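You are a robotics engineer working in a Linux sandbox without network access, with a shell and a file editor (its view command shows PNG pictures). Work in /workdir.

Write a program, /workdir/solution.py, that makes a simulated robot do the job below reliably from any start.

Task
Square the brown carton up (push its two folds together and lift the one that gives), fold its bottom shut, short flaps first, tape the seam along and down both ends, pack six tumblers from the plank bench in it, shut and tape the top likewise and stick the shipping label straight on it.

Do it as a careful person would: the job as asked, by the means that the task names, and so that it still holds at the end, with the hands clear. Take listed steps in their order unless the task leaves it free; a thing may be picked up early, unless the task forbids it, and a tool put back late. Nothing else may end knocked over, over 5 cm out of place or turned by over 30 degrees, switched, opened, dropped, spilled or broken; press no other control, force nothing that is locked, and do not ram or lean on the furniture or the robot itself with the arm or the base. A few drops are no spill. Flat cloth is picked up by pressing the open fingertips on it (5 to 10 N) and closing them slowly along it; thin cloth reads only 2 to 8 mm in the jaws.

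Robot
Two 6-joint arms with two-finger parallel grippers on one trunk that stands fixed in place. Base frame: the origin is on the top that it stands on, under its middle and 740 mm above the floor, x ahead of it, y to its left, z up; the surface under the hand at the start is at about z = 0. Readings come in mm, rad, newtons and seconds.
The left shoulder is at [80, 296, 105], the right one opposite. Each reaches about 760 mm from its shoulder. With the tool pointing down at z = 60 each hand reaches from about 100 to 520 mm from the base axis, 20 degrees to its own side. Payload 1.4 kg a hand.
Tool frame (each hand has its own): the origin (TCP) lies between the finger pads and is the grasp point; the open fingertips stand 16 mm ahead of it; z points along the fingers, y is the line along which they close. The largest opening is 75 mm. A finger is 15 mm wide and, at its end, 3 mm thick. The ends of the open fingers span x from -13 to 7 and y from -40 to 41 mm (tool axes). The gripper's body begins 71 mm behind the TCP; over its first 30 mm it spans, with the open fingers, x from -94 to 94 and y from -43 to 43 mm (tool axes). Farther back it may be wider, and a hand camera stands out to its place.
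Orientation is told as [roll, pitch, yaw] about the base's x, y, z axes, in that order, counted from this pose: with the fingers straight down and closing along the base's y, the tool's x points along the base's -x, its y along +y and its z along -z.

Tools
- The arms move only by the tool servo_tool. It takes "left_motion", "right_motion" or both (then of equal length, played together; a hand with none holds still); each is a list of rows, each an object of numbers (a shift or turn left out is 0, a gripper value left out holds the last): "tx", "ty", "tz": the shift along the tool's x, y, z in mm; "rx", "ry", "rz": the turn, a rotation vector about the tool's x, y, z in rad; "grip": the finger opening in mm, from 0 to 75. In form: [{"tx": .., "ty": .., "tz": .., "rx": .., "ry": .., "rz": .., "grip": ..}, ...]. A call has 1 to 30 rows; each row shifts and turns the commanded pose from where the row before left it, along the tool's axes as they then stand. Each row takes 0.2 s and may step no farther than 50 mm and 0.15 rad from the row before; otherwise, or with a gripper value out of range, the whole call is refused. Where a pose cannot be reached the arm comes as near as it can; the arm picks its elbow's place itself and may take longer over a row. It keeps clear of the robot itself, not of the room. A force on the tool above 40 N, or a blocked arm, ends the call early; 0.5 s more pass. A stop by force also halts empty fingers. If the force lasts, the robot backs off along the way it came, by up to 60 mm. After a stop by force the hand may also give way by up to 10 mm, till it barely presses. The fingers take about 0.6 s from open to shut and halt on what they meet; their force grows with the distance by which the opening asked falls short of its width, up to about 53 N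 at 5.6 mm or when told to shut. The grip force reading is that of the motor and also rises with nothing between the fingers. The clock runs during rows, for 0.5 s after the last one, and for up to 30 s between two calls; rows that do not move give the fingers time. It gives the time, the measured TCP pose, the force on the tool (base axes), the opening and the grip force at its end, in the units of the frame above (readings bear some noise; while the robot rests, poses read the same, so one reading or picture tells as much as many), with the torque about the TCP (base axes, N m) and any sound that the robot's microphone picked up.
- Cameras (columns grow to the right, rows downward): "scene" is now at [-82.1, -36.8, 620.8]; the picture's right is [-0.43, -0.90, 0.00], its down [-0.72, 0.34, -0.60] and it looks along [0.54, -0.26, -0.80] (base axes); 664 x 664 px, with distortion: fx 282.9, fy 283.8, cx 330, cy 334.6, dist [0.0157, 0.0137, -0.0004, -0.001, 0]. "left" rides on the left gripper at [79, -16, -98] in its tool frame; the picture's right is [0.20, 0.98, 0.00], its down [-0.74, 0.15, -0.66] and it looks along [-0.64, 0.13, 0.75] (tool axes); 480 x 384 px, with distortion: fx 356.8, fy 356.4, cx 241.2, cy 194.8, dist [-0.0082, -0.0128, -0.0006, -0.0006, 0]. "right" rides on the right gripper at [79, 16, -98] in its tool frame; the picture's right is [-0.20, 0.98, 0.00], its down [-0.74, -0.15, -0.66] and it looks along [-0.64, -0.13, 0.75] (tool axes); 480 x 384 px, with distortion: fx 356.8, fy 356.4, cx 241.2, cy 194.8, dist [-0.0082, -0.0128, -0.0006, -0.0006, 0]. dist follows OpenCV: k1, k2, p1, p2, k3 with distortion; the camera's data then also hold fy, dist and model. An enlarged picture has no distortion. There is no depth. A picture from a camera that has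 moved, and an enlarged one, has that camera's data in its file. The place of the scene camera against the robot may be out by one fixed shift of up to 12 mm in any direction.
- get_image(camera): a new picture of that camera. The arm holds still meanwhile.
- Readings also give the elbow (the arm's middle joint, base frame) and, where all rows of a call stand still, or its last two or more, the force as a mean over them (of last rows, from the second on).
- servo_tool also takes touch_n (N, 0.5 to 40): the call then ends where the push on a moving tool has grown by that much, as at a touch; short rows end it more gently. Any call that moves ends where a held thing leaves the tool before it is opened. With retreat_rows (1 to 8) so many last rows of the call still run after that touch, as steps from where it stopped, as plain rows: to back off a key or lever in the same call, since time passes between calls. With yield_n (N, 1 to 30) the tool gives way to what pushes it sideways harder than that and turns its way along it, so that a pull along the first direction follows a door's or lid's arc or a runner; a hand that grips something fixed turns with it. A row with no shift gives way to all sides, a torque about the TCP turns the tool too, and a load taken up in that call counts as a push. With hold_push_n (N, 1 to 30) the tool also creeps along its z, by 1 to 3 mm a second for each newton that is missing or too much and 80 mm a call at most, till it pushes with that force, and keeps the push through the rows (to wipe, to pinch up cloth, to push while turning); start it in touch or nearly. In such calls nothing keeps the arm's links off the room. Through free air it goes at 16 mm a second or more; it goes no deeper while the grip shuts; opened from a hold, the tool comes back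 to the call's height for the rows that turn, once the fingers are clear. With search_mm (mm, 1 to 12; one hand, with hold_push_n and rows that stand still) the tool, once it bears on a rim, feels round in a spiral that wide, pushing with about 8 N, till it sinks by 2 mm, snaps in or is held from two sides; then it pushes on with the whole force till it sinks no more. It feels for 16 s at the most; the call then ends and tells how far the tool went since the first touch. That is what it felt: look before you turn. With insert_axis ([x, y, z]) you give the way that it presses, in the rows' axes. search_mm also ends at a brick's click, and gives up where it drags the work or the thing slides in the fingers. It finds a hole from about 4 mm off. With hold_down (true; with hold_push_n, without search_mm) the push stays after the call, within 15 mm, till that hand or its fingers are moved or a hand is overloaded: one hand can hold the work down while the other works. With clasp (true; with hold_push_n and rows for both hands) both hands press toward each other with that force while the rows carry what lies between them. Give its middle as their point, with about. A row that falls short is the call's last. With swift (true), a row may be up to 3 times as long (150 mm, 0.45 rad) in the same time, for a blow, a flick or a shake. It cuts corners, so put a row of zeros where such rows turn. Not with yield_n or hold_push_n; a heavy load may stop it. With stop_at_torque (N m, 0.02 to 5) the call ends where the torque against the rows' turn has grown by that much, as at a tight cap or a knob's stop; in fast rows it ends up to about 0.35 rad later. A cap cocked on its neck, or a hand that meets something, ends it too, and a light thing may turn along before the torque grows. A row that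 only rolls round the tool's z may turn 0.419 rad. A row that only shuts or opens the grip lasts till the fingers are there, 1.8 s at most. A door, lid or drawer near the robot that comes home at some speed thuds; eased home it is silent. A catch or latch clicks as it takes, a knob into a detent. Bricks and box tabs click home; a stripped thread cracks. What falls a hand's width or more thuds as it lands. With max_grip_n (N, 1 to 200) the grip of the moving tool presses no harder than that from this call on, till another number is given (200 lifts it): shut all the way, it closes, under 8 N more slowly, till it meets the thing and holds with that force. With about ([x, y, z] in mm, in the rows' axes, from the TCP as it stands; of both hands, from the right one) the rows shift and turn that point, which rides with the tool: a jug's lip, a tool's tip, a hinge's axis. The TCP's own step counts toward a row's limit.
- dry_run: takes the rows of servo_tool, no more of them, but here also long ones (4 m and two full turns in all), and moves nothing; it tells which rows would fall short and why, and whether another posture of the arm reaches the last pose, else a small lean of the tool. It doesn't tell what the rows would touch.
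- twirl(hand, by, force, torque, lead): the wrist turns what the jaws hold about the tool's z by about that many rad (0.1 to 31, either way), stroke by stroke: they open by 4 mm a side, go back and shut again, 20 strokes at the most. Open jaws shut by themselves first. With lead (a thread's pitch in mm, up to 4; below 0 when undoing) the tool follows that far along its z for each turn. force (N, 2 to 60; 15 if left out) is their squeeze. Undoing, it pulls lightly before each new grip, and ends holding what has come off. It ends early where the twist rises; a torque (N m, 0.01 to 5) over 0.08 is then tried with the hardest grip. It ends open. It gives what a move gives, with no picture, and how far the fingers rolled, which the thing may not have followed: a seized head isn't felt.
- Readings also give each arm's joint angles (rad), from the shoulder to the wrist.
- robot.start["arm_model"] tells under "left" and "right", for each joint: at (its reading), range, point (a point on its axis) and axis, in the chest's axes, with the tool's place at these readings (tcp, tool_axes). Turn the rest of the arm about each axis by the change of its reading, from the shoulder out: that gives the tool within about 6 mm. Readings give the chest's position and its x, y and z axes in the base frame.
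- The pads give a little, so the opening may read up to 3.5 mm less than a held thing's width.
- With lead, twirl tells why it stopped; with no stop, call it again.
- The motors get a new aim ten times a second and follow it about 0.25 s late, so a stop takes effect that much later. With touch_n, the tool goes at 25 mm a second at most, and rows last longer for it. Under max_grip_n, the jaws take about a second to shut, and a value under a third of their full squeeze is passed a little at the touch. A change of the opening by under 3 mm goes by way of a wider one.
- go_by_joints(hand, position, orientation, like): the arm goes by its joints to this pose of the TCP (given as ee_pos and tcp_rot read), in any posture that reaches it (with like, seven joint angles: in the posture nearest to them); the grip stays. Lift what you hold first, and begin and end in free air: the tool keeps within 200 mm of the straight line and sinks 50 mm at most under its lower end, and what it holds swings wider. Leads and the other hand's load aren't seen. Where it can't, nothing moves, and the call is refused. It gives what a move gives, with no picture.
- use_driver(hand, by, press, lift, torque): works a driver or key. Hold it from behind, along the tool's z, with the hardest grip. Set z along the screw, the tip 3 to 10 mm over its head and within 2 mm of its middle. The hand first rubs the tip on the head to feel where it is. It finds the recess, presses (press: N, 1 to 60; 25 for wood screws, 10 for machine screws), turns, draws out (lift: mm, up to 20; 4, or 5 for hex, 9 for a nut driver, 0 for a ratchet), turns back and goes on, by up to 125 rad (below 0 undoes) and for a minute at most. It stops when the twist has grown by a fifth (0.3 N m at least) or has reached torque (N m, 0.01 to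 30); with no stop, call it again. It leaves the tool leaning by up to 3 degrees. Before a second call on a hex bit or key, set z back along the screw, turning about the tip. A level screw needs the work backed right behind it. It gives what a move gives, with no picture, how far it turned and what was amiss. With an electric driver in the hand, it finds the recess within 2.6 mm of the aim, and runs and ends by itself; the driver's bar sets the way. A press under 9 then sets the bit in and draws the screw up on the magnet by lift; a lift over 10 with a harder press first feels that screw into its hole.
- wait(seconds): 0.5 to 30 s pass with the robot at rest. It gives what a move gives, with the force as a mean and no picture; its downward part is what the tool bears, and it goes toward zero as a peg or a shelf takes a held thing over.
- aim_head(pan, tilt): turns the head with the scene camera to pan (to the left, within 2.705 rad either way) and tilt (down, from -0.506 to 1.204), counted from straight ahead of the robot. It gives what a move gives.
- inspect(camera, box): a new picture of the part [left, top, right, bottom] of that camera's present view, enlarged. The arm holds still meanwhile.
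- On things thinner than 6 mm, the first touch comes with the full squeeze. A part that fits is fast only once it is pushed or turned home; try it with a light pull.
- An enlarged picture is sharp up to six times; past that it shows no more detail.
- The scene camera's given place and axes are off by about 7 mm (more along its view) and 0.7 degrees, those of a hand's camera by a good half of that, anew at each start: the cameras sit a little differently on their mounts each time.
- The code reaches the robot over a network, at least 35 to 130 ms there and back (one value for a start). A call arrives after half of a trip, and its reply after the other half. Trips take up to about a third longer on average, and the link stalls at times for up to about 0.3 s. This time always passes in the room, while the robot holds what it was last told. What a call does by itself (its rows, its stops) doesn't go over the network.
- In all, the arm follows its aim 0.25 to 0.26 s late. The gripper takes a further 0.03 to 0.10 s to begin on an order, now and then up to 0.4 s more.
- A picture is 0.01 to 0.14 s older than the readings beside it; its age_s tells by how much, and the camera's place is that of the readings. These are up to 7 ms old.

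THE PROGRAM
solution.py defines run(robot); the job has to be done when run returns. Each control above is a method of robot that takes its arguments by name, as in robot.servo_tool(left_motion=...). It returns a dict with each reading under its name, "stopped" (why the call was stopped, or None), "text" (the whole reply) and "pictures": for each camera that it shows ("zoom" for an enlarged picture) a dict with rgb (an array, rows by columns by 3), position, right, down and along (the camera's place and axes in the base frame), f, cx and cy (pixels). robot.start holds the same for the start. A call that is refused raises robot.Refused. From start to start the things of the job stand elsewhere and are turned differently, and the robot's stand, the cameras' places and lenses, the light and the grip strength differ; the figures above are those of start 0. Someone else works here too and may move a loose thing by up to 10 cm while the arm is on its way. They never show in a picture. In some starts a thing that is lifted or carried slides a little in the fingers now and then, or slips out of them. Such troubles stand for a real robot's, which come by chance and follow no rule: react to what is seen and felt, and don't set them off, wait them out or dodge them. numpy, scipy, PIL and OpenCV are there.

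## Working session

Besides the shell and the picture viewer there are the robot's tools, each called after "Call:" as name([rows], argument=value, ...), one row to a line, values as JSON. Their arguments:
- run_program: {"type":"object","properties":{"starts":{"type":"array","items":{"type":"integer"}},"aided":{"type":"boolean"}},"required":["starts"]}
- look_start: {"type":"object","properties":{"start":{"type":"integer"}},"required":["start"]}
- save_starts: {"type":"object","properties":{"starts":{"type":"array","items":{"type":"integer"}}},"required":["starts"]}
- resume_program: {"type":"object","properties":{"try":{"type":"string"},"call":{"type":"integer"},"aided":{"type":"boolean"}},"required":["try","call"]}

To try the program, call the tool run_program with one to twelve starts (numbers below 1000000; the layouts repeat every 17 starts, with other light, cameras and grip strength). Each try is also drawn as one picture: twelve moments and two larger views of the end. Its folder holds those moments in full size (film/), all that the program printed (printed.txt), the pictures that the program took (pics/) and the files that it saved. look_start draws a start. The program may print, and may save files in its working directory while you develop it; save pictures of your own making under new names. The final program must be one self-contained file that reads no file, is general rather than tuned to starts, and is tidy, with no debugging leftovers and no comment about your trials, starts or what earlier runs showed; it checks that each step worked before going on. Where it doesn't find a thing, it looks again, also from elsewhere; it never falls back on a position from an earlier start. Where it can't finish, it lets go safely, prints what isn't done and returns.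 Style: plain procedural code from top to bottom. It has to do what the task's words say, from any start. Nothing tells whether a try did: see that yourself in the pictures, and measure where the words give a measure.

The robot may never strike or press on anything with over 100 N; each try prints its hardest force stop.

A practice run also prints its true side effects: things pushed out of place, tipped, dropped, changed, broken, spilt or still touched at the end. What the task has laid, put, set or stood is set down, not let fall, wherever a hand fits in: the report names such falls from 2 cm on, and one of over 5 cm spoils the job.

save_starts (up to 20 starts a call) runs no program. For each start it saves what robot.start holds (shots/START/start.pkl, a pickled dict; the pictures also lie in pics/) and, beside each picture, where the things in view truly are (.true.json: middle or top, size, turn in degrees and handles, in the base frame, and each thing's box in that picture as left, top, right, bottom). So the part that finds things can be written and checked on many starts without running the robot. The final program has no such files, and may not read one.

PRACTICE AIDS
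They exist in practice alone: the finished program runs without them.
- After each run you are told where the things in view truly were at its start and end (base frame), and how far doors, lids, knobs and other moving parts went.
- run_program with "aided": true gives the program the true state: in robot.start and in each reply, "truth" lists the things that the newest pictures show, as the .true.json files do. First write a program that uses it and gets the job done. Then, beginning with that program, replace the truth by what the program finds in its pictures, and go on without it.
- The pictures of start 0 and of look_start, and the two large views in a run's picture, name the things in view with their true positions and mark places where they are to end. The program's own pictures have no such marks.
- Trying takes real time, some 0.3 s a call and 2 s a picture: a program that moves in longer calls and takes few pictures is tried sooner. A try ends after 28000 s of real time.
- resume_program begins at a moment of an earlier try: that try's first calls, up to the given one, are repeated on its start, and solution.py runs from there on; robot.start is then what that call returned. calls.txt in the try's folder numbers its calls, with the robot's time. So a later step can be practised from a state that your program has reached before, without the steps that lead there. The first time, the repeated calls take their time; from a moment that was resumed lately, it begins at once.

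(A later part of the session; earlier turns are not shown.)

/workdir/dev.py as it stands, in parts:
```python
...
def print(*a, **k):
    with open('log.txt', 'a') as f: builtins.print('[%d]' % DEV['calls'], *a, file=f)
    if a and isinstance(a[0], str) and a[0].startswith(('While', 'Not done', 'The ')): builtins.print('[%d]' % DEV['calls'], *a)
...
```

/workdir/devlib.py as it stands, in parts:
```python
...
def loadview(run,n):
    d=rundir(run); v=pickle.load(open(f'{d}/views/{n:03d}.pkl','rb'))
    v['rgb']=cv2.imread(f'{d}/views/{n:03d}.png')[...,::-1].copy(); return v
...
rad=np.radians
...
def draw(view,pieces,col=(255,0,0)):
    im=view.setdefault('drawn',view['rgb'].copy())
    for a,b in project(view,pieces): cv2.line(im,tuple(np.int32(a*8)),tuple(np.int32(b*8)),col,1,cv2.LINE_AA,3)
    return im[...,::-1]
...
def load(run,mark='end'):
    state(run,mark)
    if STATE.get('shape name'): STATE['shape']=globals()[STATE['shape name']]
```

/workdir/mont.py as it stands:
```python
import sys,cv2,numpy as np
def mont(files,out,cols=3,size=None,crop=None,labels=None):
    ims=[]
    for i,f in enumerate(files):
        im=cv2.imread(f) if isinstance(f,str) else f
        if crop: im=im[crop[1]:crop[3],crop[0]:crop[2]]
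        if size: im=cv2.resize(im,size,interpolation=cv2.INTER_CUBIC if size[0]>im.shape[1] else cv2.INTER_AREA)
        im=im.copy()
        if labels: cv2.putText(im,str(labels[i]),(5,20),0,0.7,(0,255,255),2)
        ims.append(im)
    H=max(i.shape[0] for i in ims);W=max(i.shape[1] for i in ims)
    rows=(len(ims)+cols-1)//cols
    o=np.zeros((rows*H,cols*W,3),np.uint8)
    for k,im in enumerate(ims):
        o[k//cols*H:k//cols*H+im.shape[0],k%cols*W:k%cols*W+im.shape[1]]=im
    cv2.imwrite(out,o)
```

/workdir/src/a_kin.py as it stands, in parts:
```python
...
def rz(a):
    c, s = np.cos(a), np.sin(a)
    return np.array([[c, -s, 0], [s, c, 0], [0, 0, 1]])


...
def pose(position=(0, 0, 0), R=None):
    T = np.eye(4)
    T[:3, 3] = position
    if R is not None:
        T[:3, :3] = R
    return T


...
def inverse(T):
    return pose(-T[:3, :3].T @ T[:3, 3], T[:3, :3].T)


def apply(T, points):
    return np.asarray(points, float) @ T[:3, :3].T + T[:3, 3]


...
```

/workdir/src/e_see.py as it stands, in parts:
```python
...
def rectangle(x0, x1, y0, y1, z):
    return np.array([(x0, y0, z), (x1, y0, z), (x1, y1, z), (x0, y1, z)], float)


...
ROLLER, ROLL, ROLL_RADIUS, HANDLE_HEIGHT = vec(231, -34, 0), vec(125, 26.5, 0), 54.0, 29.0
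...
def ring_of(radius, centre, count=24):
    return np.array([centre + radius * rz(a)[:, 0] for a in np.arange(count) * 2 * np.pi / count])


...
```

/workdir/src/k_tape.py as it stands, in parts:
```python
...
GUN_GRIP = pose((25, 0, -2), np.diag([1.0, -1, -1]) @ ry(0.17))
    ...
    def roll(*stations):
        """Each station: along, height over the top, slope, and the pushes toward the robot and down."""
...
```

```bash
cd /workdir && cat devlib.py | head -120; cat src/c_cam.py src/d_cal.py
```

```text
import glob,pickle,sys
exec(''.join(open(f).read() for f in sorted(glob.glob('/workdir/src/*.py'))))
np.set_printoptions(precision=2,suppress=True,linewidth=220)
from mont import mont
def rundir(r): return sorted(glob.glob(f'/workdir/runs/{r}*'))[-1]
def loadview(run,n):
    d=rundir(run); v=pickle.load(open(f'{d}/views/{n:03d}.pkl','rb'))
    v['rgb']=cv2.imread(f'{d}/views/{n:03d}.png')[...,::-1].copy(); return v
def viewlist(run): return sorted(int(f.split('/')[-1][:-4]) for f in glob.glob(rundir(run)+'/views/*.pkl'))
def down(yaw=0, tilt=0, az=None):
    az = yaw if az is None else az
    return rz(az) @ ry(-tilt) @ rz(yaw - az) @ TOOL_DOWN
def logs(run):
    out=[]
    with open(rundir(run)+'/log.pkl','rb') as f:
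        while True:
            try: out.append(pickle.load(f))
            except EOFError: return out
rad=np.radians
def blank(): STATE.update(sag=np.zeros(6), load={h:(0,None) for h in SIDE}, offset={h:np.zeros(6) for h in SIDE}, shift={h:np.zeros(3) for h in SIDE},held={h:np.zeros((0,3)) for h in SIDE},solids={})
def dense(hand,g):
    P=hand_points(hand,g); ex=[]
    for s in (1,-1):
        prof=[(16,2,-4),(0,4.5,-19),(-15,7,-35),(-28,12,-48),(-42,18,-62),(-50,22,-77),(-58,27,-92),(-70,27,-92)]
        ex+=[(x,s*min(g/2+th,56),z) for z,th,x0 in prof for x in np.linspace(x0,7,6)]
        ex+=[(x,s*43,z) for z in (-75,-95) for x in np.linspace(-92,5,6)]
    return np.vstack([P,ex])
def forces(run,mark='end',lo=0,hi=9999,point=TIP):
    st,_=pickle.load(open(rundir(run)+'/mark_%s.pkl'%mark,'rb')); STATE.update(st)
    for n,cmd,r in logs(run):
        if not lo<=n<=hi: continue
        out=[]
        for h in SIDE:
            qc=ik(h,cmd[h])[0]; q=ik(h,read_pose(h,r))[0]; tau=(qc-q)*STIFFNESS
            J=jacobian(h,q,point)[:3]*1e-3; w=1/np.array([1,1,1,.15,.15,.15])
            F=np.linalg.lstsq(J.T*w[:,None],tau*w,rcond=None)[0]
            out.append('%s tip %s F %s'%(h[0],apply(to_true(h,read_pose(h,r)),point).round(),F.round(1)))
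        print(n,' | '.join(out))
import json
def layout(n):
    out={}
    for f in glob.glob(f'/workdir/shots/{n}/pics/*.true.json'):
        d=json.load(open(f)); d=d if isinstance(d,list) else d.get('things',d)
        for t in d:
            p=t.get('centre') or t.get('top') or t.get('middle')
            out[(t['name'],tuple(p))]=t
    return list(out.values())
def named(L,name): return [t for t in L if t['name']==name]
SURVEY=[0,1,2,3,4,6,7,9,10,12,14,16]
def sv(n,call): return loadview('059_start%d'%n if n!=1 else '059_start1/../059_start1',call)
def rundir(r):
    return '/workdir/runs/'+r if os.path.isdir('/workdir/runs/'+r) else sorted(glob.glob(f'/workdir/runs/{r}*'))[-1]
import os
def state(run,mark='end'): STATE.update(pickle.load(open(rundir(run)+'/mark_%s.pkl'%mark,'rb'))[0])
def all_truth(run):
    out={}
    for c in viewlist(run):
        v=pickle.load(open(f'{rundir(run)}/views/{c:03d}.pkl','rb'))
        for t in v['truth'] or []: out[(t['name'],tuple(t.get('centre') or t.get('top') or t.get('middle')))]=t
    return list(out.values())
DEV_SCORES=[]
def survey(n):
    r='059_start%d'%n; state(r); V={c:loadview(r,c) for c in viewlist(r) if c>50 or c<9}
    for c,v in V.items():
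        if c<9: v['T']=v['T']@STATE['scene_fix']
    STATE['bench hue']={'scene':bench_hue([V[51]])}
    return V,all_truth(r)
def err(T,t,dyaw=0,local=(0,0,0)):
    C=pose((*t['centre'][:2],0),rz(rad(t['yaw']+dyaw)))@pose(local); E=inverse(C)@T
    return np.round([E[0,3],E[1,3],np.degrees(yaw_of(E))],1)
def draw(view,pieces,col=(255,0,0)):
    im=view.setdefault('drawn',view['rgb'].copy())
    for a,b in project(view,pieces): cv2.line(im,tuple(np.int32(a*8)),tuple(np.int32(b*8)),col,1,cv2.LINE_AA,3)
    return im[...,::-1]
def overlay(run,n):
    v=loadview(run,n)
    for h in SIDE:
        T=v['hands'][h]; g=v['gaps'][h]
        for s in (1,-1):
            P=apply(T,[(x,s*g/2,z) for x,z in ((7,-60),(7,16),(-4,16),(-62,-42))])
            draw(v,np.stack([P[:-1],P[1:]],1),(0,255,0))
    return v['drawn'][...,::-1]
def why(hand,T,opening=0,ignore=()):
    o=hand_points(hand,opening); clouds,thick=postures(hand,T,o)
    d={'reach':100*reach_margin(hand,T)+15,'body':body_room(hand,clouds),'bench':bench_room(clouds[0],o)}
    for n,b in STATE['solids'].items():
        if n not in ignore: d[n]=(solid_distance(clouds[0],b)-thick).min()
    return [(k,round(float(v))) for k,v in sorted(d.items(),key=lambda kv:kv[1])[:3]]
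def load(run,mark='end'):
    state(run,mark)
    if STATE.get('shape name'): STATE['shape']=globals()[STATE['shape name']]


# ---------------------------------------------------------------- cameras

def camera_from(picture):
    """A picture with its camera's pose as told by the robot."""
    return {'rgb': picture['rgb'], 'dist': np.array(picture.get('dist', np.zeros(5)), float),
            'K': np.array([[picture['f'], 0, picture['cx']], [0, picture.get('fy', picture['f']), picture['cy']], [0, 0, 1]]),
            'T': pose(picture['position'], Rotation.from_matrix(
                np.column_stack([picture['right'], picture['down'], picture['along']])).as_matrix())}


def look(name, box=None):
    """A new picture (enlarged if a box is given) with the calibrated pose of its camera."""
    if box is None:
        reading = STATE['robot'].get_image(camera=name)
    else:
        reading = STATE['robot'].inspect(camera=name, box=[float(b) for b in box])
    view = camera_from(reading['pictures'][name if box is None else 'zoom']) | {'name': name}
    if name == 'scene':
        view['T'] = view['T'] @ STATE['scene_fix']
    else:
        view['in_tool'] = inverse(read_pose(name)) @ view['T'] @ STATE['mount'][name]
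        view['T'] = where(name) @ view['in_tool']
    STATE['truth'] = reading.get('truth')  # DEV
    DEV_VIEW(name, view)  # DEV
    return view


def project(view, points):
    c = apply(inverse(view['T']), points)
    x, y = c[..., 0] / np.maximum(c[..., 2], 1e-3), c[..., 1] / np.maximum(c[..., 2], 1e-3)
    k1, k2, p1, p2, k3 = view['dist']
    if view['dist'].any():
        x, y = np.clip(x, -3, 3), np.clip(y, -3, 3)
        r2 = np.minimum(x * x + y * y, 3.5)
        g = 1 + r2 * (k1 + r2 * (k2 + r2 * k3))
        x, y = x * g + 2 * p1 * x * y + p2 * (r2 + 2 * x * x), y * g + p1 * (r2 + 2 * y * y) + 2 * p2 * x * y
    K = view['K']
    return np.stack([K[0, 0] * x + K[0, 2], K[1, 1] * y + K[1, 2]], -1)


def camera_rays(view, pixels):
    flat = cv2.undistortPoints(np.asarray(pixels, float).reshape(-1, 1, 2), view['K'], view['dist']).reshape(-1, 2)
    return np.column_stack([flat, np.ones(len(flat))])


def hit_level(T, rays, z=0.0):
    d = rays @ T[:3, :3].T
    return T[:3, 3] + d * ((z - T[2, 3]) / np.minimum(d[:, 2], -1e-6))[:, None]


def on_level(view, pixels, z=0.0):
    return hit_level(view['T'], camera_rays(view, pixels), z)


def sample(view, points, image=None):
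    """The picture's values at points in space, and whether they lie in it."""
    image = view['rgb'] if image is None else image
    uv = project(view, points).astype(np.float32)
    inside = (uv >= 0).all(-1) & (uv[..., 0] <= image.shape[1] - 1) & (uv[..., 1] <= image.shape[0] - 1)
    return cv2.remap(image, uv[..., 0], uv[..., 1], cv2.INTER_LINEAR, borderMode=cv2.BORDER_REPLICATE), inside


def level_grid(x0, x1, y0, y1, cell, z=0.0):
    """Points of a level plane, laid out as seen from above with x up and y to the left."""
    xs, ys = np.meshgrid(np.arange(x1, x0, -cell), np.arange(y1, y0, -cell), indexing='ij')
    return np.stack([xs, ys, np.full(xs.shape, float(z))], -1)


def look_at(points, margin=12, least=110):
    """An enlarged scene picture that holds these points."""
    whole = STATE['overview']
    uv = project(whole, points).reshape(-1, 2)
    size = whole['rgb'].shape[0]
    side = min(size, max(least, np.ptp(uv, axis=0).max() + 2 * margin))
    corner = np.clip((uv.min(0) + uv.max(0) - side) / 2, 0, size - side)
    return look('scene', [*corner, *(corner + side)])


def bench_features(view, grid):
    """Features of the bench's grain: their places on the bench and their descriptors."""
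    image, inside = sample(view, grid)
    grey = np.log(cv2.cvtColor(image, cv2.COLOR_RGB2GRAY).astype(np.float32) + 10)
    grey = cv2.GaussianBlur(grey, (0, 0), 1.2) - cv2.GaussianBlur(grey, (0, 0), 15)
    soft = cv2.GaussianBlur(image, (0, 0), 3).astype(np.float32)
    brown = soft[..., 0] > 1.3 * soft[..., 2] + 5
    mask = cv2.erode((inside & brown).astype(np.uint8), np.ones((13, 13), np.uint8))
    keys, descriptors = cv2.SIFT_create(contrastThreshold=0.02).detectAndCompute(
        np.clip(128 + 500 * grey, 0, 255).astype(np.uint8), mask)
    if descriptors is None:
        return np.zeros((0, 3)), np.zeros((0, 128), np.float32)
    at = np.array([k.pt for k in keys])
    return grid[0, 0] + at[:, 1:] * (grid[1, 0] - grid[0, 0]) + at[:, :1] * (grid[0, 1] - grid[0, 0]), descriptors


def match_features(a, b, within):
    """Pairs of bench points from two feature sets that agree on one plane."""
    if min(len(a[0]), len(b[0])) < 10:
        return None
    near = np.zeros((len(a[0]), len(b[0])), np.uint8)
    for i, place in enumerate(a[0]):
        near[i] = np.abs(b[0][:, :2] - place[:2]).max(1) < within
    pairs = np.array([(m[0].queryIdx, m[0].trainIdx) for m in cv2.BFMatcher().knnMatch(a[1], b[1], 2, near)
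                      if m and m[0].distance < (0.75 * m[1].distance if len(m) == 2 else 260)])
    if len(pairs) < 20:
        return None
    pa, pb = a[0][pairs[:, 0]], b[0][pairs[:, 1]]
    good = cv2.findHomography(pa[:, :2], pb[:, :2], cv2.RANSAC, 2.0)[1].ravel() > 0
    return (pa[good], pb[good]) if good.sum() >= 20 else None


# ---------------------------------------------------------------- calibration

HOME = vec(0.0, 0.44, 1.3, 1.42, 1.57, 0.0)
PARKED = vec(0.15, -0.55, 1.2, 1.1, 1.57, 0.0)
AWAY = vec(-1.8, 0.4, 1.2, 1.2, 1.57, 0.0)
HEAD = (-0.25, 1.0)
BENCH_TILES = [(60, 300, -330, -10), (60, 300, -10, 310), (300, 580, -330, -10), (300, 580, -10, 310)]
CALIBRATION_POSES = [(0.87, -0.13, 1.78, 1.4, 1.6, -1.68), (1.03, -0.46, 1.81, 1.09, 2.15, -1.8),
                     (1.05, -0.31, 2.24, 0.61, 2.28, -1.49), (1.49, 0.29, 1.46, 1.38, 2.34, -1.82),
                     (1.2, -0.1, 1.8, 1.2, 2.0, -0.7), (0.9, -0.2, 1.9, 1.35, 1.5, 0.2),
                     (0.78, 0.47, 1.44, 1.4, 0.82, 1.14), (1.0, 0.16, 1.28, 1.34, 1.66, 1.82),
                     (0.5, -0.46, 2.17, 0.5, 0.81, 1.83), (0.39, -0.01, 1.91, 1.26, 0.99, 1.79)]


def calibrated_poses(x, scene_T, hand_views):
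    """The cameras' poses for a guess x of all errors, each in units of its usual size."""
    fix = {'scene_fix': pose(9 * x[:3], turn_matrix(0.01 * x[3:6])), 'offset': {}, 'shift': {}, 'mount': {},
           'sag': 0.003 * np.r_[0, 0.55 + 0.5 * x[6], 0.6 + 0.7 * x[7], 1.0 + 2 * x[8], 0, 0]}
    for hand, own in (('left', x[9:24]), ('right', x[24:39])):
        fix['offset'][hand] = own[:6] * [0.02, 0.02, 0.025, 0.06, 0.04, 0.04]
        fix['mount'][hand] = pose(3 * own[6:9], turn_matrix(0.006 * own[9:12]))
        fix['shift'][hand] = 6 * own[12:] + (fk(hand, HOME) - fk(hand, HOME + fix['offset'][hand]))[:3, 3]
    poses = []
    for view in hand_views:
        hand = view['hand']
        tool = fk(hand, view['q'] + fix['offset'][hand] + fix['sag'] * view['load'])
        poses.append(shifted(tool, fix['shift'][hand]) @ view['in_tool'] @ fix['mount'][hand])
    return fix, scene_T @ fix['scene_fix'], poses


def calibration_errors(x, scene_T, hand_views):
    _, scene, poses = calibrated_poses(x, scene_T, hand_views)
    errors = []
    for view, T in zip(hand_views, poses):
        seen = apply(inverse(T), hit_level(scene, view['scene_rays']))
        errors.append((seen[:, :2] / seen[:, 2:] - view['rays'][:, :2] / view['rays'][:, 2:]).ravel() * 350)
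    return np.concatenate(errors)


def solve_calibration(tiles, hand_views):
    scene_T, x = tiles[0]['T'], np.zeros(39)
    grid = level_grid(40, 580, -350, 330, 1.0)
    for within, scales in ((110, (10, 2)), (6, (1.5,))):
        _, scene, poses = calibrated_poses(x, scene_T, hand_views)
        places, descriptors = [], []
        for tile, (x0, x1, y0, y1) in zip(tiles, BENCH_TILES):
            found = bench_features(tile | {'T': scene}, level_grid(x0 - 15, x1 + 15, y0 - 15, y1 + 15, 1.0))
            own = ((found[0][:, :2] >= [x0, y0]) & (found[0][:, :2] < [x1, y1])).all(1)
            places.append(found[0][own])
            descriptors.append(found[1][own])
        bench = np.vstack(places), np.vstack(descriptors)
        useful = []
        for view, T in zip(hand_views, poses):
            pairs = match_features(bench_features(view | {'T': T}, grid), bench, within)
            if pairs is not None:
                some = np.linspace(0, len(pairs[0]) - 1, min(50, len(pairs[0]))).astype(int)
                useful.append(view | {'rays': apply(inverse(T), pairs[0][some]),
                                      'scene_rays': apply(inverse(scene), pairs[1][some])})
        if min(sum(v['hand'] == hand for v in useful) for hand in SIDE) < 5:
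            raise Trouble('the hand cameras do not make out the bench')
        for scale in scales:
            def cost(x):
                e = calibration_errors(x, scene_T, useful)
                return np.r_[np.sign(e) * scale * np.sqrt(np.log1p((e / scale) ** 2)) / 3, x]
            x = least_squares(cost, x, max_nfev=12).x
        spread = np.median(np.abs(calibration_errors(x, scene_T, useful)))
        print('calibration', len(useful), round(spread, 2), np.abs(x).max().round(1))  # DEV
    if spread > 2:
        raise Trouble('the cameras do not agree with the arms')
    return calibrated_poses(x, scene_T, hand_views)[0]


def calibrate():
    """Finds the joints' offsets and the cameras' true places from the bench's grain, seen by all cameras."""
    swing(left=PARKED, right=PARKED)
    STATE['robot'].aim_head(pan=HEAD[0], tilt=HEAD[1])
    overview = STATE['overview'] = look('scene')
    tiles = [look_at(level_grid(x0 - 15, x1 + 15, y0 - 15, y1 + 15, 10)) for x0, x1, y0, y1 in BENCH_TILES]
    hand_views = []
    for hand in SIDE:
        for goal in CALIBRATION_POSES:
            swing(**{hand: goal})
            q = ik(hand, read_pose(hand))[0]
            hand_views.append(look(hand) | {'hand': hand, 'q': q, 'load': gravity_load(hand, q)})
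        swing(**{hand: PARKED})
    STATE.update(solve_calibration(tiles, hand_views))
    overview['T'] = overview['T'] @ STATE['scene_fix']
    STATE['bench hue'] = {name: bench_hue([v for v in [overview] + hand_views if v['name'] == name]) for name in ('scene', *SIDE)}
```

```bash
cd /workdir && cat > t.py <<'E'
from devlib import *
ims=[]
for run,c,mk in (('082_start0',233,'fold_bottom_long_flaps'),('082_start0',503,'fold_top'),('082_start4',229,'fold_bottom_long_flaps'),('082_start4',507,'fold_top'),('082_start9',263,'fold_bottom_long_flaps')):
    load(run,mk); v=loadview(run,c)
    tr=[t for t in v['truth'] if 'gun' in t['name']]
    H=v['hands']['right']
    print(run,c,[ (t.get('centre'),t.get('yaw'),t.get('tilt')) for t in tr])
    gun=H@inverse(GUN_GRIP)
    if tr: print('  truth middle in nominal gun frame',apply(inverse(gun),tr[0]['centre']).round(1))
    im=v['rgb'].copy()
    for z in (-26,26):
        P=apply(gun,ring_of(12,ROLLER+z*Z,16)); 
        draw(v,np.stack([P,np.roll(P,1,0)],1),(0,255,0))
        P=apply(gun,ring_of(54,ROLL+z*Z,30)); 
        draw(v,np.stack([P,np.roll(P,1,0)],1),(0,255,255))
    ims.append(cv2.resize(v['drawn'][...,::-1],(560,560)))
ims.append(ims[0]*0)
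cv2.imwrite('v/a.png',np.vstack([np.hstack(ims[:3]),np.hstack(ims[3:])]))
E
python3 t.py
```

```text
082_start0 233 [([354.0, 4.0, 356.0], 8.0, 90)]
  truth middle in nominal gun frame [79.3 16.6 -5.5]
082_start0 503 [([358.0, 3.0, 278.0], -92.0, 89)]
  truth middle in nominal gun frame [82.8 17.1 -2.7]
082_start4 229 [([365.0, -1.0, 355.0], -10.0, 89)]
  truth middle in nominal gun frame [80.7 17.9 -2.9]
082_start4 507 [([362.0, -2.0, 289.0], -71.0, 89)]
  truth middle in nominal gun frame [76.1 18.8 -1.3]
082_start9 263 [([357.0, -5.0, 366.0], 32.0, 91)]
  truth middle in nominal gun frame [ 67.9  12.  -15.4]
```

View /workdir/v/a.png

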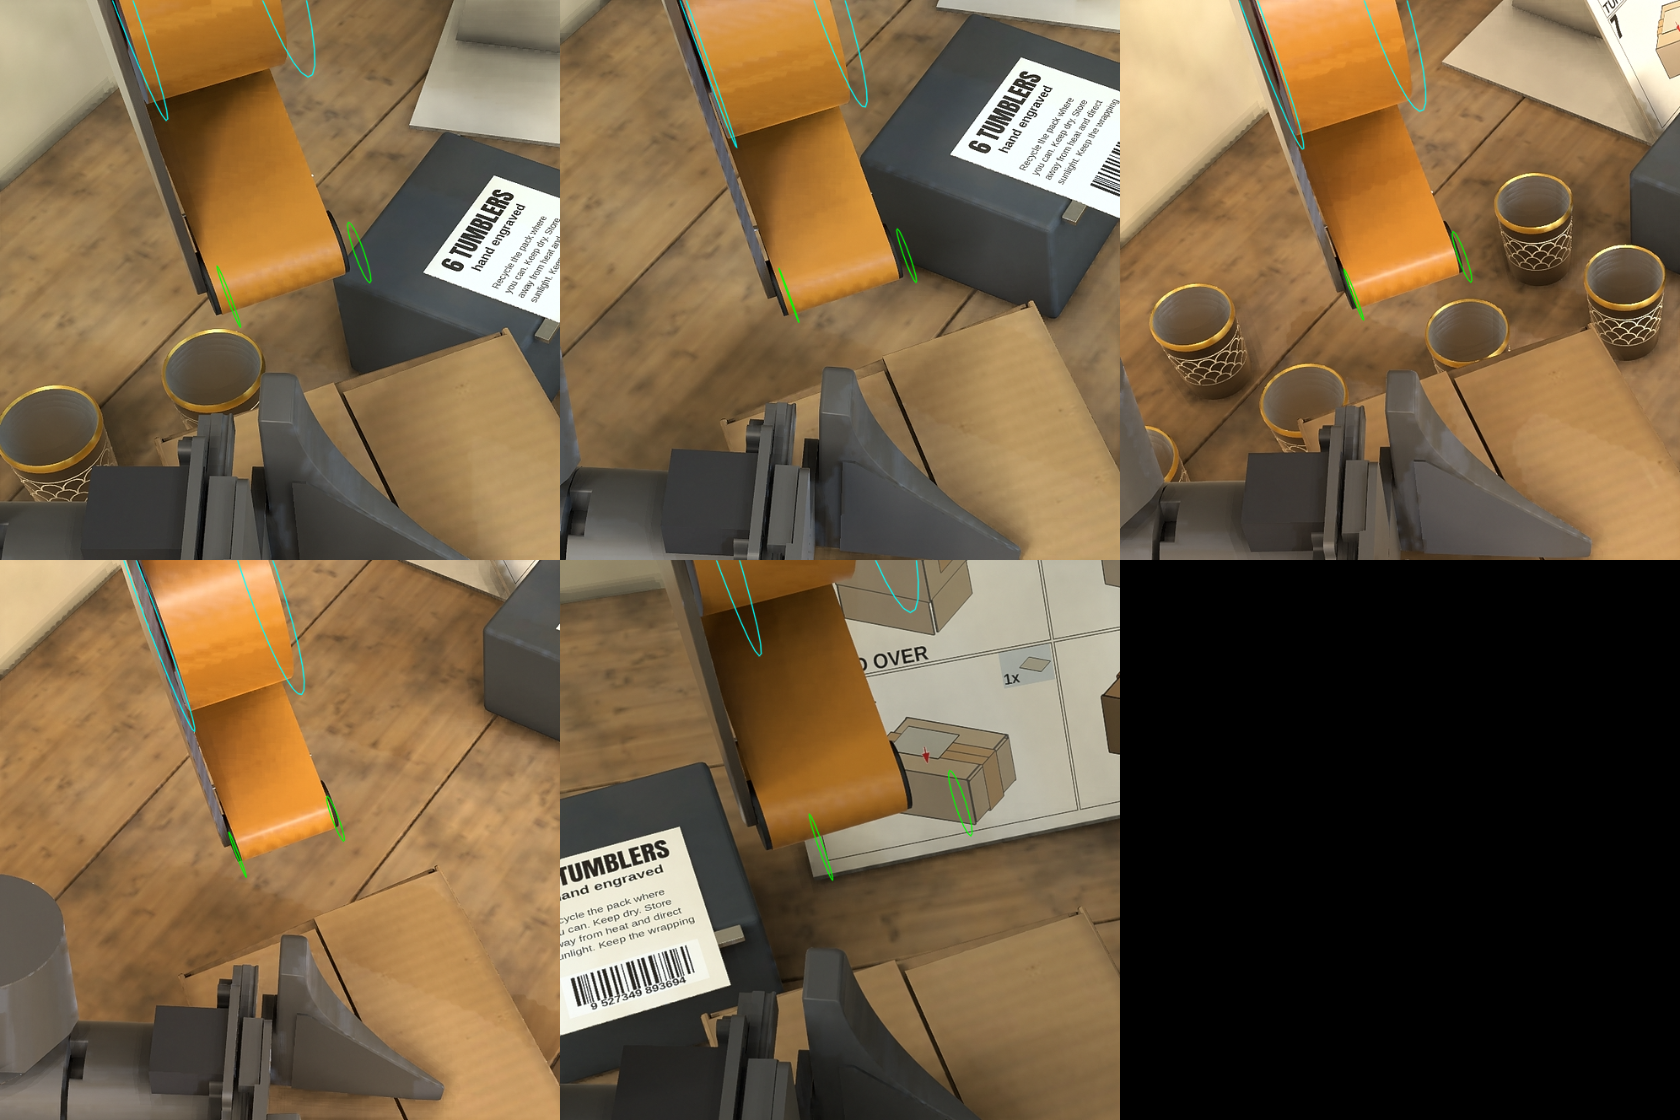

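```bash
cd /workdir && grep -H -E "confirm gun|\] gun \[" runs/082*/log.txt runs/081*/log.txt | cut -c1-140; ./o 082_start0 233 256; ./o 082_start4 229 252; python3 - <<'E'
import glob
E
sed -n '/^def fit_gun/,/^def [a-z_]*(/p' src/e_see.py; sed -n '/^def tape_shares/,/^def [a-z_]*(/p' src/e_see.py;  sed -n '/^def tones/,/^def [a-z_]*(/p' src/e_see.py
```

```text
runs/082_start0/log.txt:[62] gun [ 586.44 -711.64] 44.74330214360134 0.4528301886792453
runs/082_start0/log.txt:[209] gun [ 586.26 -711.52] 44.71762859817959 0.4339622641509434
runs/082_start0/log.txt:[218] gun [ 364.7  -608.59] 43.03975194662946 0.8867924528301887
runs/082_start0/log.txt:[220] confirm gun 0.76 [9.  0.4 0. ] 0.1
runs/082_start0/log.txt:[488] gun [ 370.77 -602.01] 42.928446100456725 0.9245283018867925
runs/082_start0/log.txt:[490] confirm gun 0.68 [ 5.5 -0.1  0. ] 0.4
runs/082_start0/log.txt:[542] gun [ 377.52 -598.17] 43.06163014300983 0.8490566037735849
runs/082_start0/log.txt:[551] gun [ 571.31 -701.58] 44.6514638151654 0.4716981132075472
runs/082_start0/log.txt:[553] gun [ 571.3  -701.57] 44.621836965489905 0.4716981132075472
runs/082_start1/log.txt:[68] gun [ 171.52 -445.93] 5.465024061880852 0.7735849056603774
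runs/082_start1/log.txt:[225] gun [ 171.53 -445.92] 5.470157765700848 0.7924528301886793
runs/082_start1/log.txt:[227] confirm gun 0.47 [ 2.4 -0.6  0. ] 0.6
runs/082_start1/log.txt:[248] gun [ 171.58 -445.87] 5.441892751001433 0.7735849056603774
runs/082_start1/log.txt:[250] confirm gun 0.47 [1.6 0.3 0. ] 0.2
runs/082_start4/log.txt:[65] gun [ 556.53 -751.71] 45.11418971178285 0.6226415094339622
runs/082_start4/log.txt:[204] gun [ 556.58 -751.91] 45.06277536365491 0.6415094339622641
runs/082_start4/log.txt:[214] gun [ 384.79 -572.64] 36.26283848175136 0.8301886792452831
runs/082_start4/log.txt:[216] confirm gun 0.65 [7.9 1.3 0. ] 0.0
runs/082_start4/log.txt:[492] gun [ 395.   -570.36] 35.39572841288795 0.9056603773584906
runs/082_start4/log.txt:[494] confirm gun 0.67 [11.2  2.8  0. ] 0.6
runs/082_start9/log.txt:[68] gun [ 106.8  -445.34] 0.5015106316411835 0.49056603773584906
runs/082_start9/log.txt:[247] gun [ 106.77 -445.33] 0.45543585950143706 0.4528301886792453
runs/082_start9/log.txt:[249] confirm gun 0.89 [8.6 1.9 0. ] 0.6
runs/081_start0/log.txt:[62] gun [ 587.11 -711.4 ] 44.623797654214414 0.4716981132075472
runs/081_start0/log.txt:[205] gun [ 587.37 -711.45] 44.77927408648307 0.4716981132075472
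runs/081_start0/log.txt:[224] gun [ 586.84 -711.71] 44.37926649670865 0.5471698113207547
runs/081_start0/log.txt:[234] gun [ 284.91 -638.47] 42.13448508647537 0.8867924528301887
runs/081_start0/log.txt:[236] confirm gun 0.76 [4.1 2.8 0. ] 0.6
runs/081_start2/log.txt:[60] gun [  86.57 -527.65] 14.861619444267708 0.6226415094339622
runs/081_start2/log.txt:[208] gun [  86.61 -527.61] 14.852530346927585 0.6415094339622641
runs/081_start2/log.txt:[210] confirm gun 0.92 [ 0.8 -2.5  0. ] 1.8
runs/081_start2/log.txt:[487] gun [  87.94 -526.98] 14.54277626713652 0.7358490566037735
runs/081_start2/log.txt:[489] confirm gun 0.93 [-0.1 -1.6  0. ] 0.5
runs/081_start2/log.txt:[541] gun [  92.3  -526.29] 14.1848031359045 0.6981132075471698
runs/081_start4/log.txt:[65] gun [ 557.37 -752.44] 45.02222582513104 0.6226415094339622
runs/081_start4/log.txt:[212] gun [ 557.14 -752.77] 45.073159465633815 0.6415094339622641
runs/081_start4/log.txt:[222] gun [ 372.43 -563.6 ] 31.747058056373646 0.9056603773584906
runs/081_start4/log.txt:[224] confirm gun 0.75 [10.1  2.   0. ] 0.1
runs/081_start4/log.txt:[289] gun [ 371.98 -565.62] 31.74796325229443 0.9245283018867925
runs/081_start4/log.txt:[291] confirm gun 0.68 [6.5 1.9 0. ] 0.4
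runs/081_start9/log.txt:[68] gun [ 106.28 -445.69] 0.5003707624857524 0.5094339622641509
runs/081_start9/log.txt:[238] gun [ 106.07 -445.65] 0.5284125400994524 0.5471698113207547
runs/081_start9/log.txt:[240] confirm gun 0.85 [-0.8  0.6  0. ] 0.4
runs/081_start9/log.txt:[311] gun [ 105.13 -448.08] 0.8974997463193896 0.49056603773584906
runs/081_start9/log.txt:[313] confirm gun 0.89 [1.4 1.4 0. ] 0.0
/workdir/runs/082_start0
[233] gun along, sideways -10.8 -8.0 0.48
[234] roll (-130, -52, 88, 0, 0) [124 -1 -56] [0 1 0] 
[235] roll (-116, -52, 88, 5.5, -1) [109 1 -53] [0 -0 0] 
[236] roll (-116, -25, 88, 5.5, -0.5) [108 0 -29] [0 -0 0] rip
[237] roll (-116, -4, 88, 5.5, -0.5) [108 0 -8] [0 -0 0] rip
[238] roll (-116, -4, 88, 1.5, 0) [112 -2 -9] [0 1 0] 
[239] roll (-94, 12, 88, 0.5, 3) [85 1 11] [-2 0 0] rip
[240] roll (-88, 12, 88, 1, 5.3) [78 1 11] [-2 -0 0] 
[241] roll (-48, 12, 88, 1, 5.3) [40 2 11] [4 -2 -1] rip
[242] C=([177,33,116.0],-169,90) I=([191,-37,156.0],-169)
[246] roll (-10, 12, 70, 1, 5.3) [8 0 10] [8 -2 -1] rip, rip
[247] roll (35, 12, 55, 1, 5.3) [-31 -1 7] [9 -1 -2] rip
[248] roll (70, 12, 42, 1, 5.3) [-69 3 6] [7 -2 -5] rip, rip
[249] roll (92, 12, 35, 1, 5.3) [-90 1 5] [6 -3 -6] rip
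[250] roll (128, 8, 30, 0, 0) [-126 2 -3] [5 -4 -7] 
[251] roll (128, -15, 30, 0, 0) [-133 1 -21] [0 -4 -3] 
[253] roll (116, -27, 30, -6, 0.7) [-106 -9 -24] [0 1 -3] rip
[254] roll (116, -52, 30, -6, 0.7) [-107 -2 -50] [0 2 -3] rip
[255] C=([179,32,116.0],-167,90) Ft=2 I=([195,-38,156.0],-167)
[256] roll (116, -52, 42, -4, 0) [-107 -1 -54] [0 3 -3] 
/workdir/runs/082_start4
[229] gun along, sideways -10.0 -5.4 0.41
[230] roll (-130, -52, 88, 0, 0) [127 1 -57] [0 -1 0] 
[231] roll (-116, -52, 88, 5.5, -1) [108 2 -54] [0 -2 0] 
[232] roll (-116, -25, 88, 5.5, -0.5) [108 1 -28] [0 -2 0] rip
[233] roll (-116, -4, 88, 5.5, -0.5) [107 0 -7] [0 -2 0] rip
[234] roll (-116, -4, 88, 1.5, 0) [112 -4 -8] [0 0 0] 
[235] roll (-94, 12, 88, 0.5, 3) [87 1 12] [-2 -1 0] rip
[236] roll (-88, 12, 88, 1, 5.3) [78 1 11] [-2 -1 0] 
[237] roll (-48, 12, 88, 1, 5.3) [42 1 11] [3 -2 -1] rip
[238] C=([185,31,116.0],-169,90) I=([199,-40,156.0],-169)
[242] roll (-10, 12, 70, 1, 5.3) [10 3 11] [6 -3 -1] rip, rip
[243] roll (35, 12, 55, 1, 5.3) [-32 1 8] [6 -4 -1] rip
[244] roll (70, 12, 42, 1, 5.3) [-70 3 9] [5 -6 -4] rip, rip
[245] roll (92, 12, 35, 1, 5.3) [-92 1 9] [5 -7 -3] rip
[246] roll (128, 8, 30, 0, 0) [-124 -1 1] [5 -6 -3] 
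[247] roll (128, -15, 30, 0, 0) [-129 -0 -19] [0 -6 -1] 
[249] roll (116, -27, 30, -6, 0.7) [-105 -7 -24] [0 -2 -1] rip
[250] roll (116, -52, 30, -6, 0.7) [-105 -2 -50] [0 -1 -1] rip
[251] C=([190,31,116.0],-167,90) I=([206,-39,156.0],-167)
[252] roll (116, -52, 42, -4, 0) [-105 -1 -53] [0 -0 -1] 
def fit_gun(view, gun):
    """The pose of the gun where it lies, counted from the middle of its handle, and how well it fits."""
    def moved(x):
        return gun @ pose(ROLL + (*x[:2], 0), rz(x[2])) @ pose(-ROLL)

    x, share = fit_outline(view, red_parts(view), lambda x: gun_outline(view, moved(x)), vec(30, 30, 0.3))
    return moved(x), share


def find_leaflet(view):
def tape_shares(view, points):
    """1 where the picture shows the orange of the tape at these points, else 0."""
    values, inside = sample(view, points, tones(view))
    return (inside & (values[..., 1] > 1.5)).astype(float)
def tones(view):
    """Lightness, warmth (1 on the bench, near 0 on what is grey) and redness beyond the bench's, for each pixel."""
    if 'tones' not in view:
        r, g, b = np.log(cv2.GaussianBlur(view['rgb'].astype(np.float32), (0, 0), 0.7) + 10).transpose(2, 0, 1)
        warmth, redness = STATE['bench hue'][view['name']]
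        view['tones'] = np.dstack([(r + g + b) / 3, 1 + (r - b - warmth) / 0.58, r - g - redness]).astype(np.float32)
    return view['tones']


def bench_hue(views):
```

```bash
cd /workdir && cat > t.py <<'E'
from devlib import *
ims=[]
for run,c in (('082_start9',272),('082_start9',249),('082_start1',227),('082_start4',494)):
    v=loadview(run,c)
    tr=[t for t in v['truth'] if 'gun' in t['name']]
    print(run,c,[ (t.get('centre'),t.get('yaw'),t.get('tilt')) for t in tr])
    if c!=272 and tr:
        gun=pose((*tr[0]['centre'][:2],29),rz(rad(tr[0]['yaw'])))@pose((-90,-18,0))
        print(gun[:3,3])
        P=apply(gun,ring_of(54,ROLL+25*Z,30)); draw(v,np.stack([P,np.roll(P,1,0)],1),(0,255,255))
        P=apply(gun,rectangle(-64,55,-11,11,14)); draw(v,np.stack([P,np.roll(P,1,0)],1),(0,255,0))
    im=v.get('drawn',v['rgb'])[...,::-1]
    ims.append(cv2.resize(im,(700,560)))
cv2.imwrite('v/a.png',np.vstack([np.hstack(ims[:2]),np.hstack(ims[2:])]))
E
python3 t.py
```

```text
082_start9 272 [([321.0, -17.0, 290.0], -10.0, 87)]
082_start9 249 [([194.0, -430.0, 29.0], 0.0, 0)]
[ 104. -448.   29.]
082_start1 227 [([258.0, -422.0, 29.0], 5.0, 0)]
[ 169.91 -447.78   29.  ]
082_start4 494 [([460.0, -505.0, 29.0], 35.0, 0)]
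[ 396.6  -571.37   29.  ]
```

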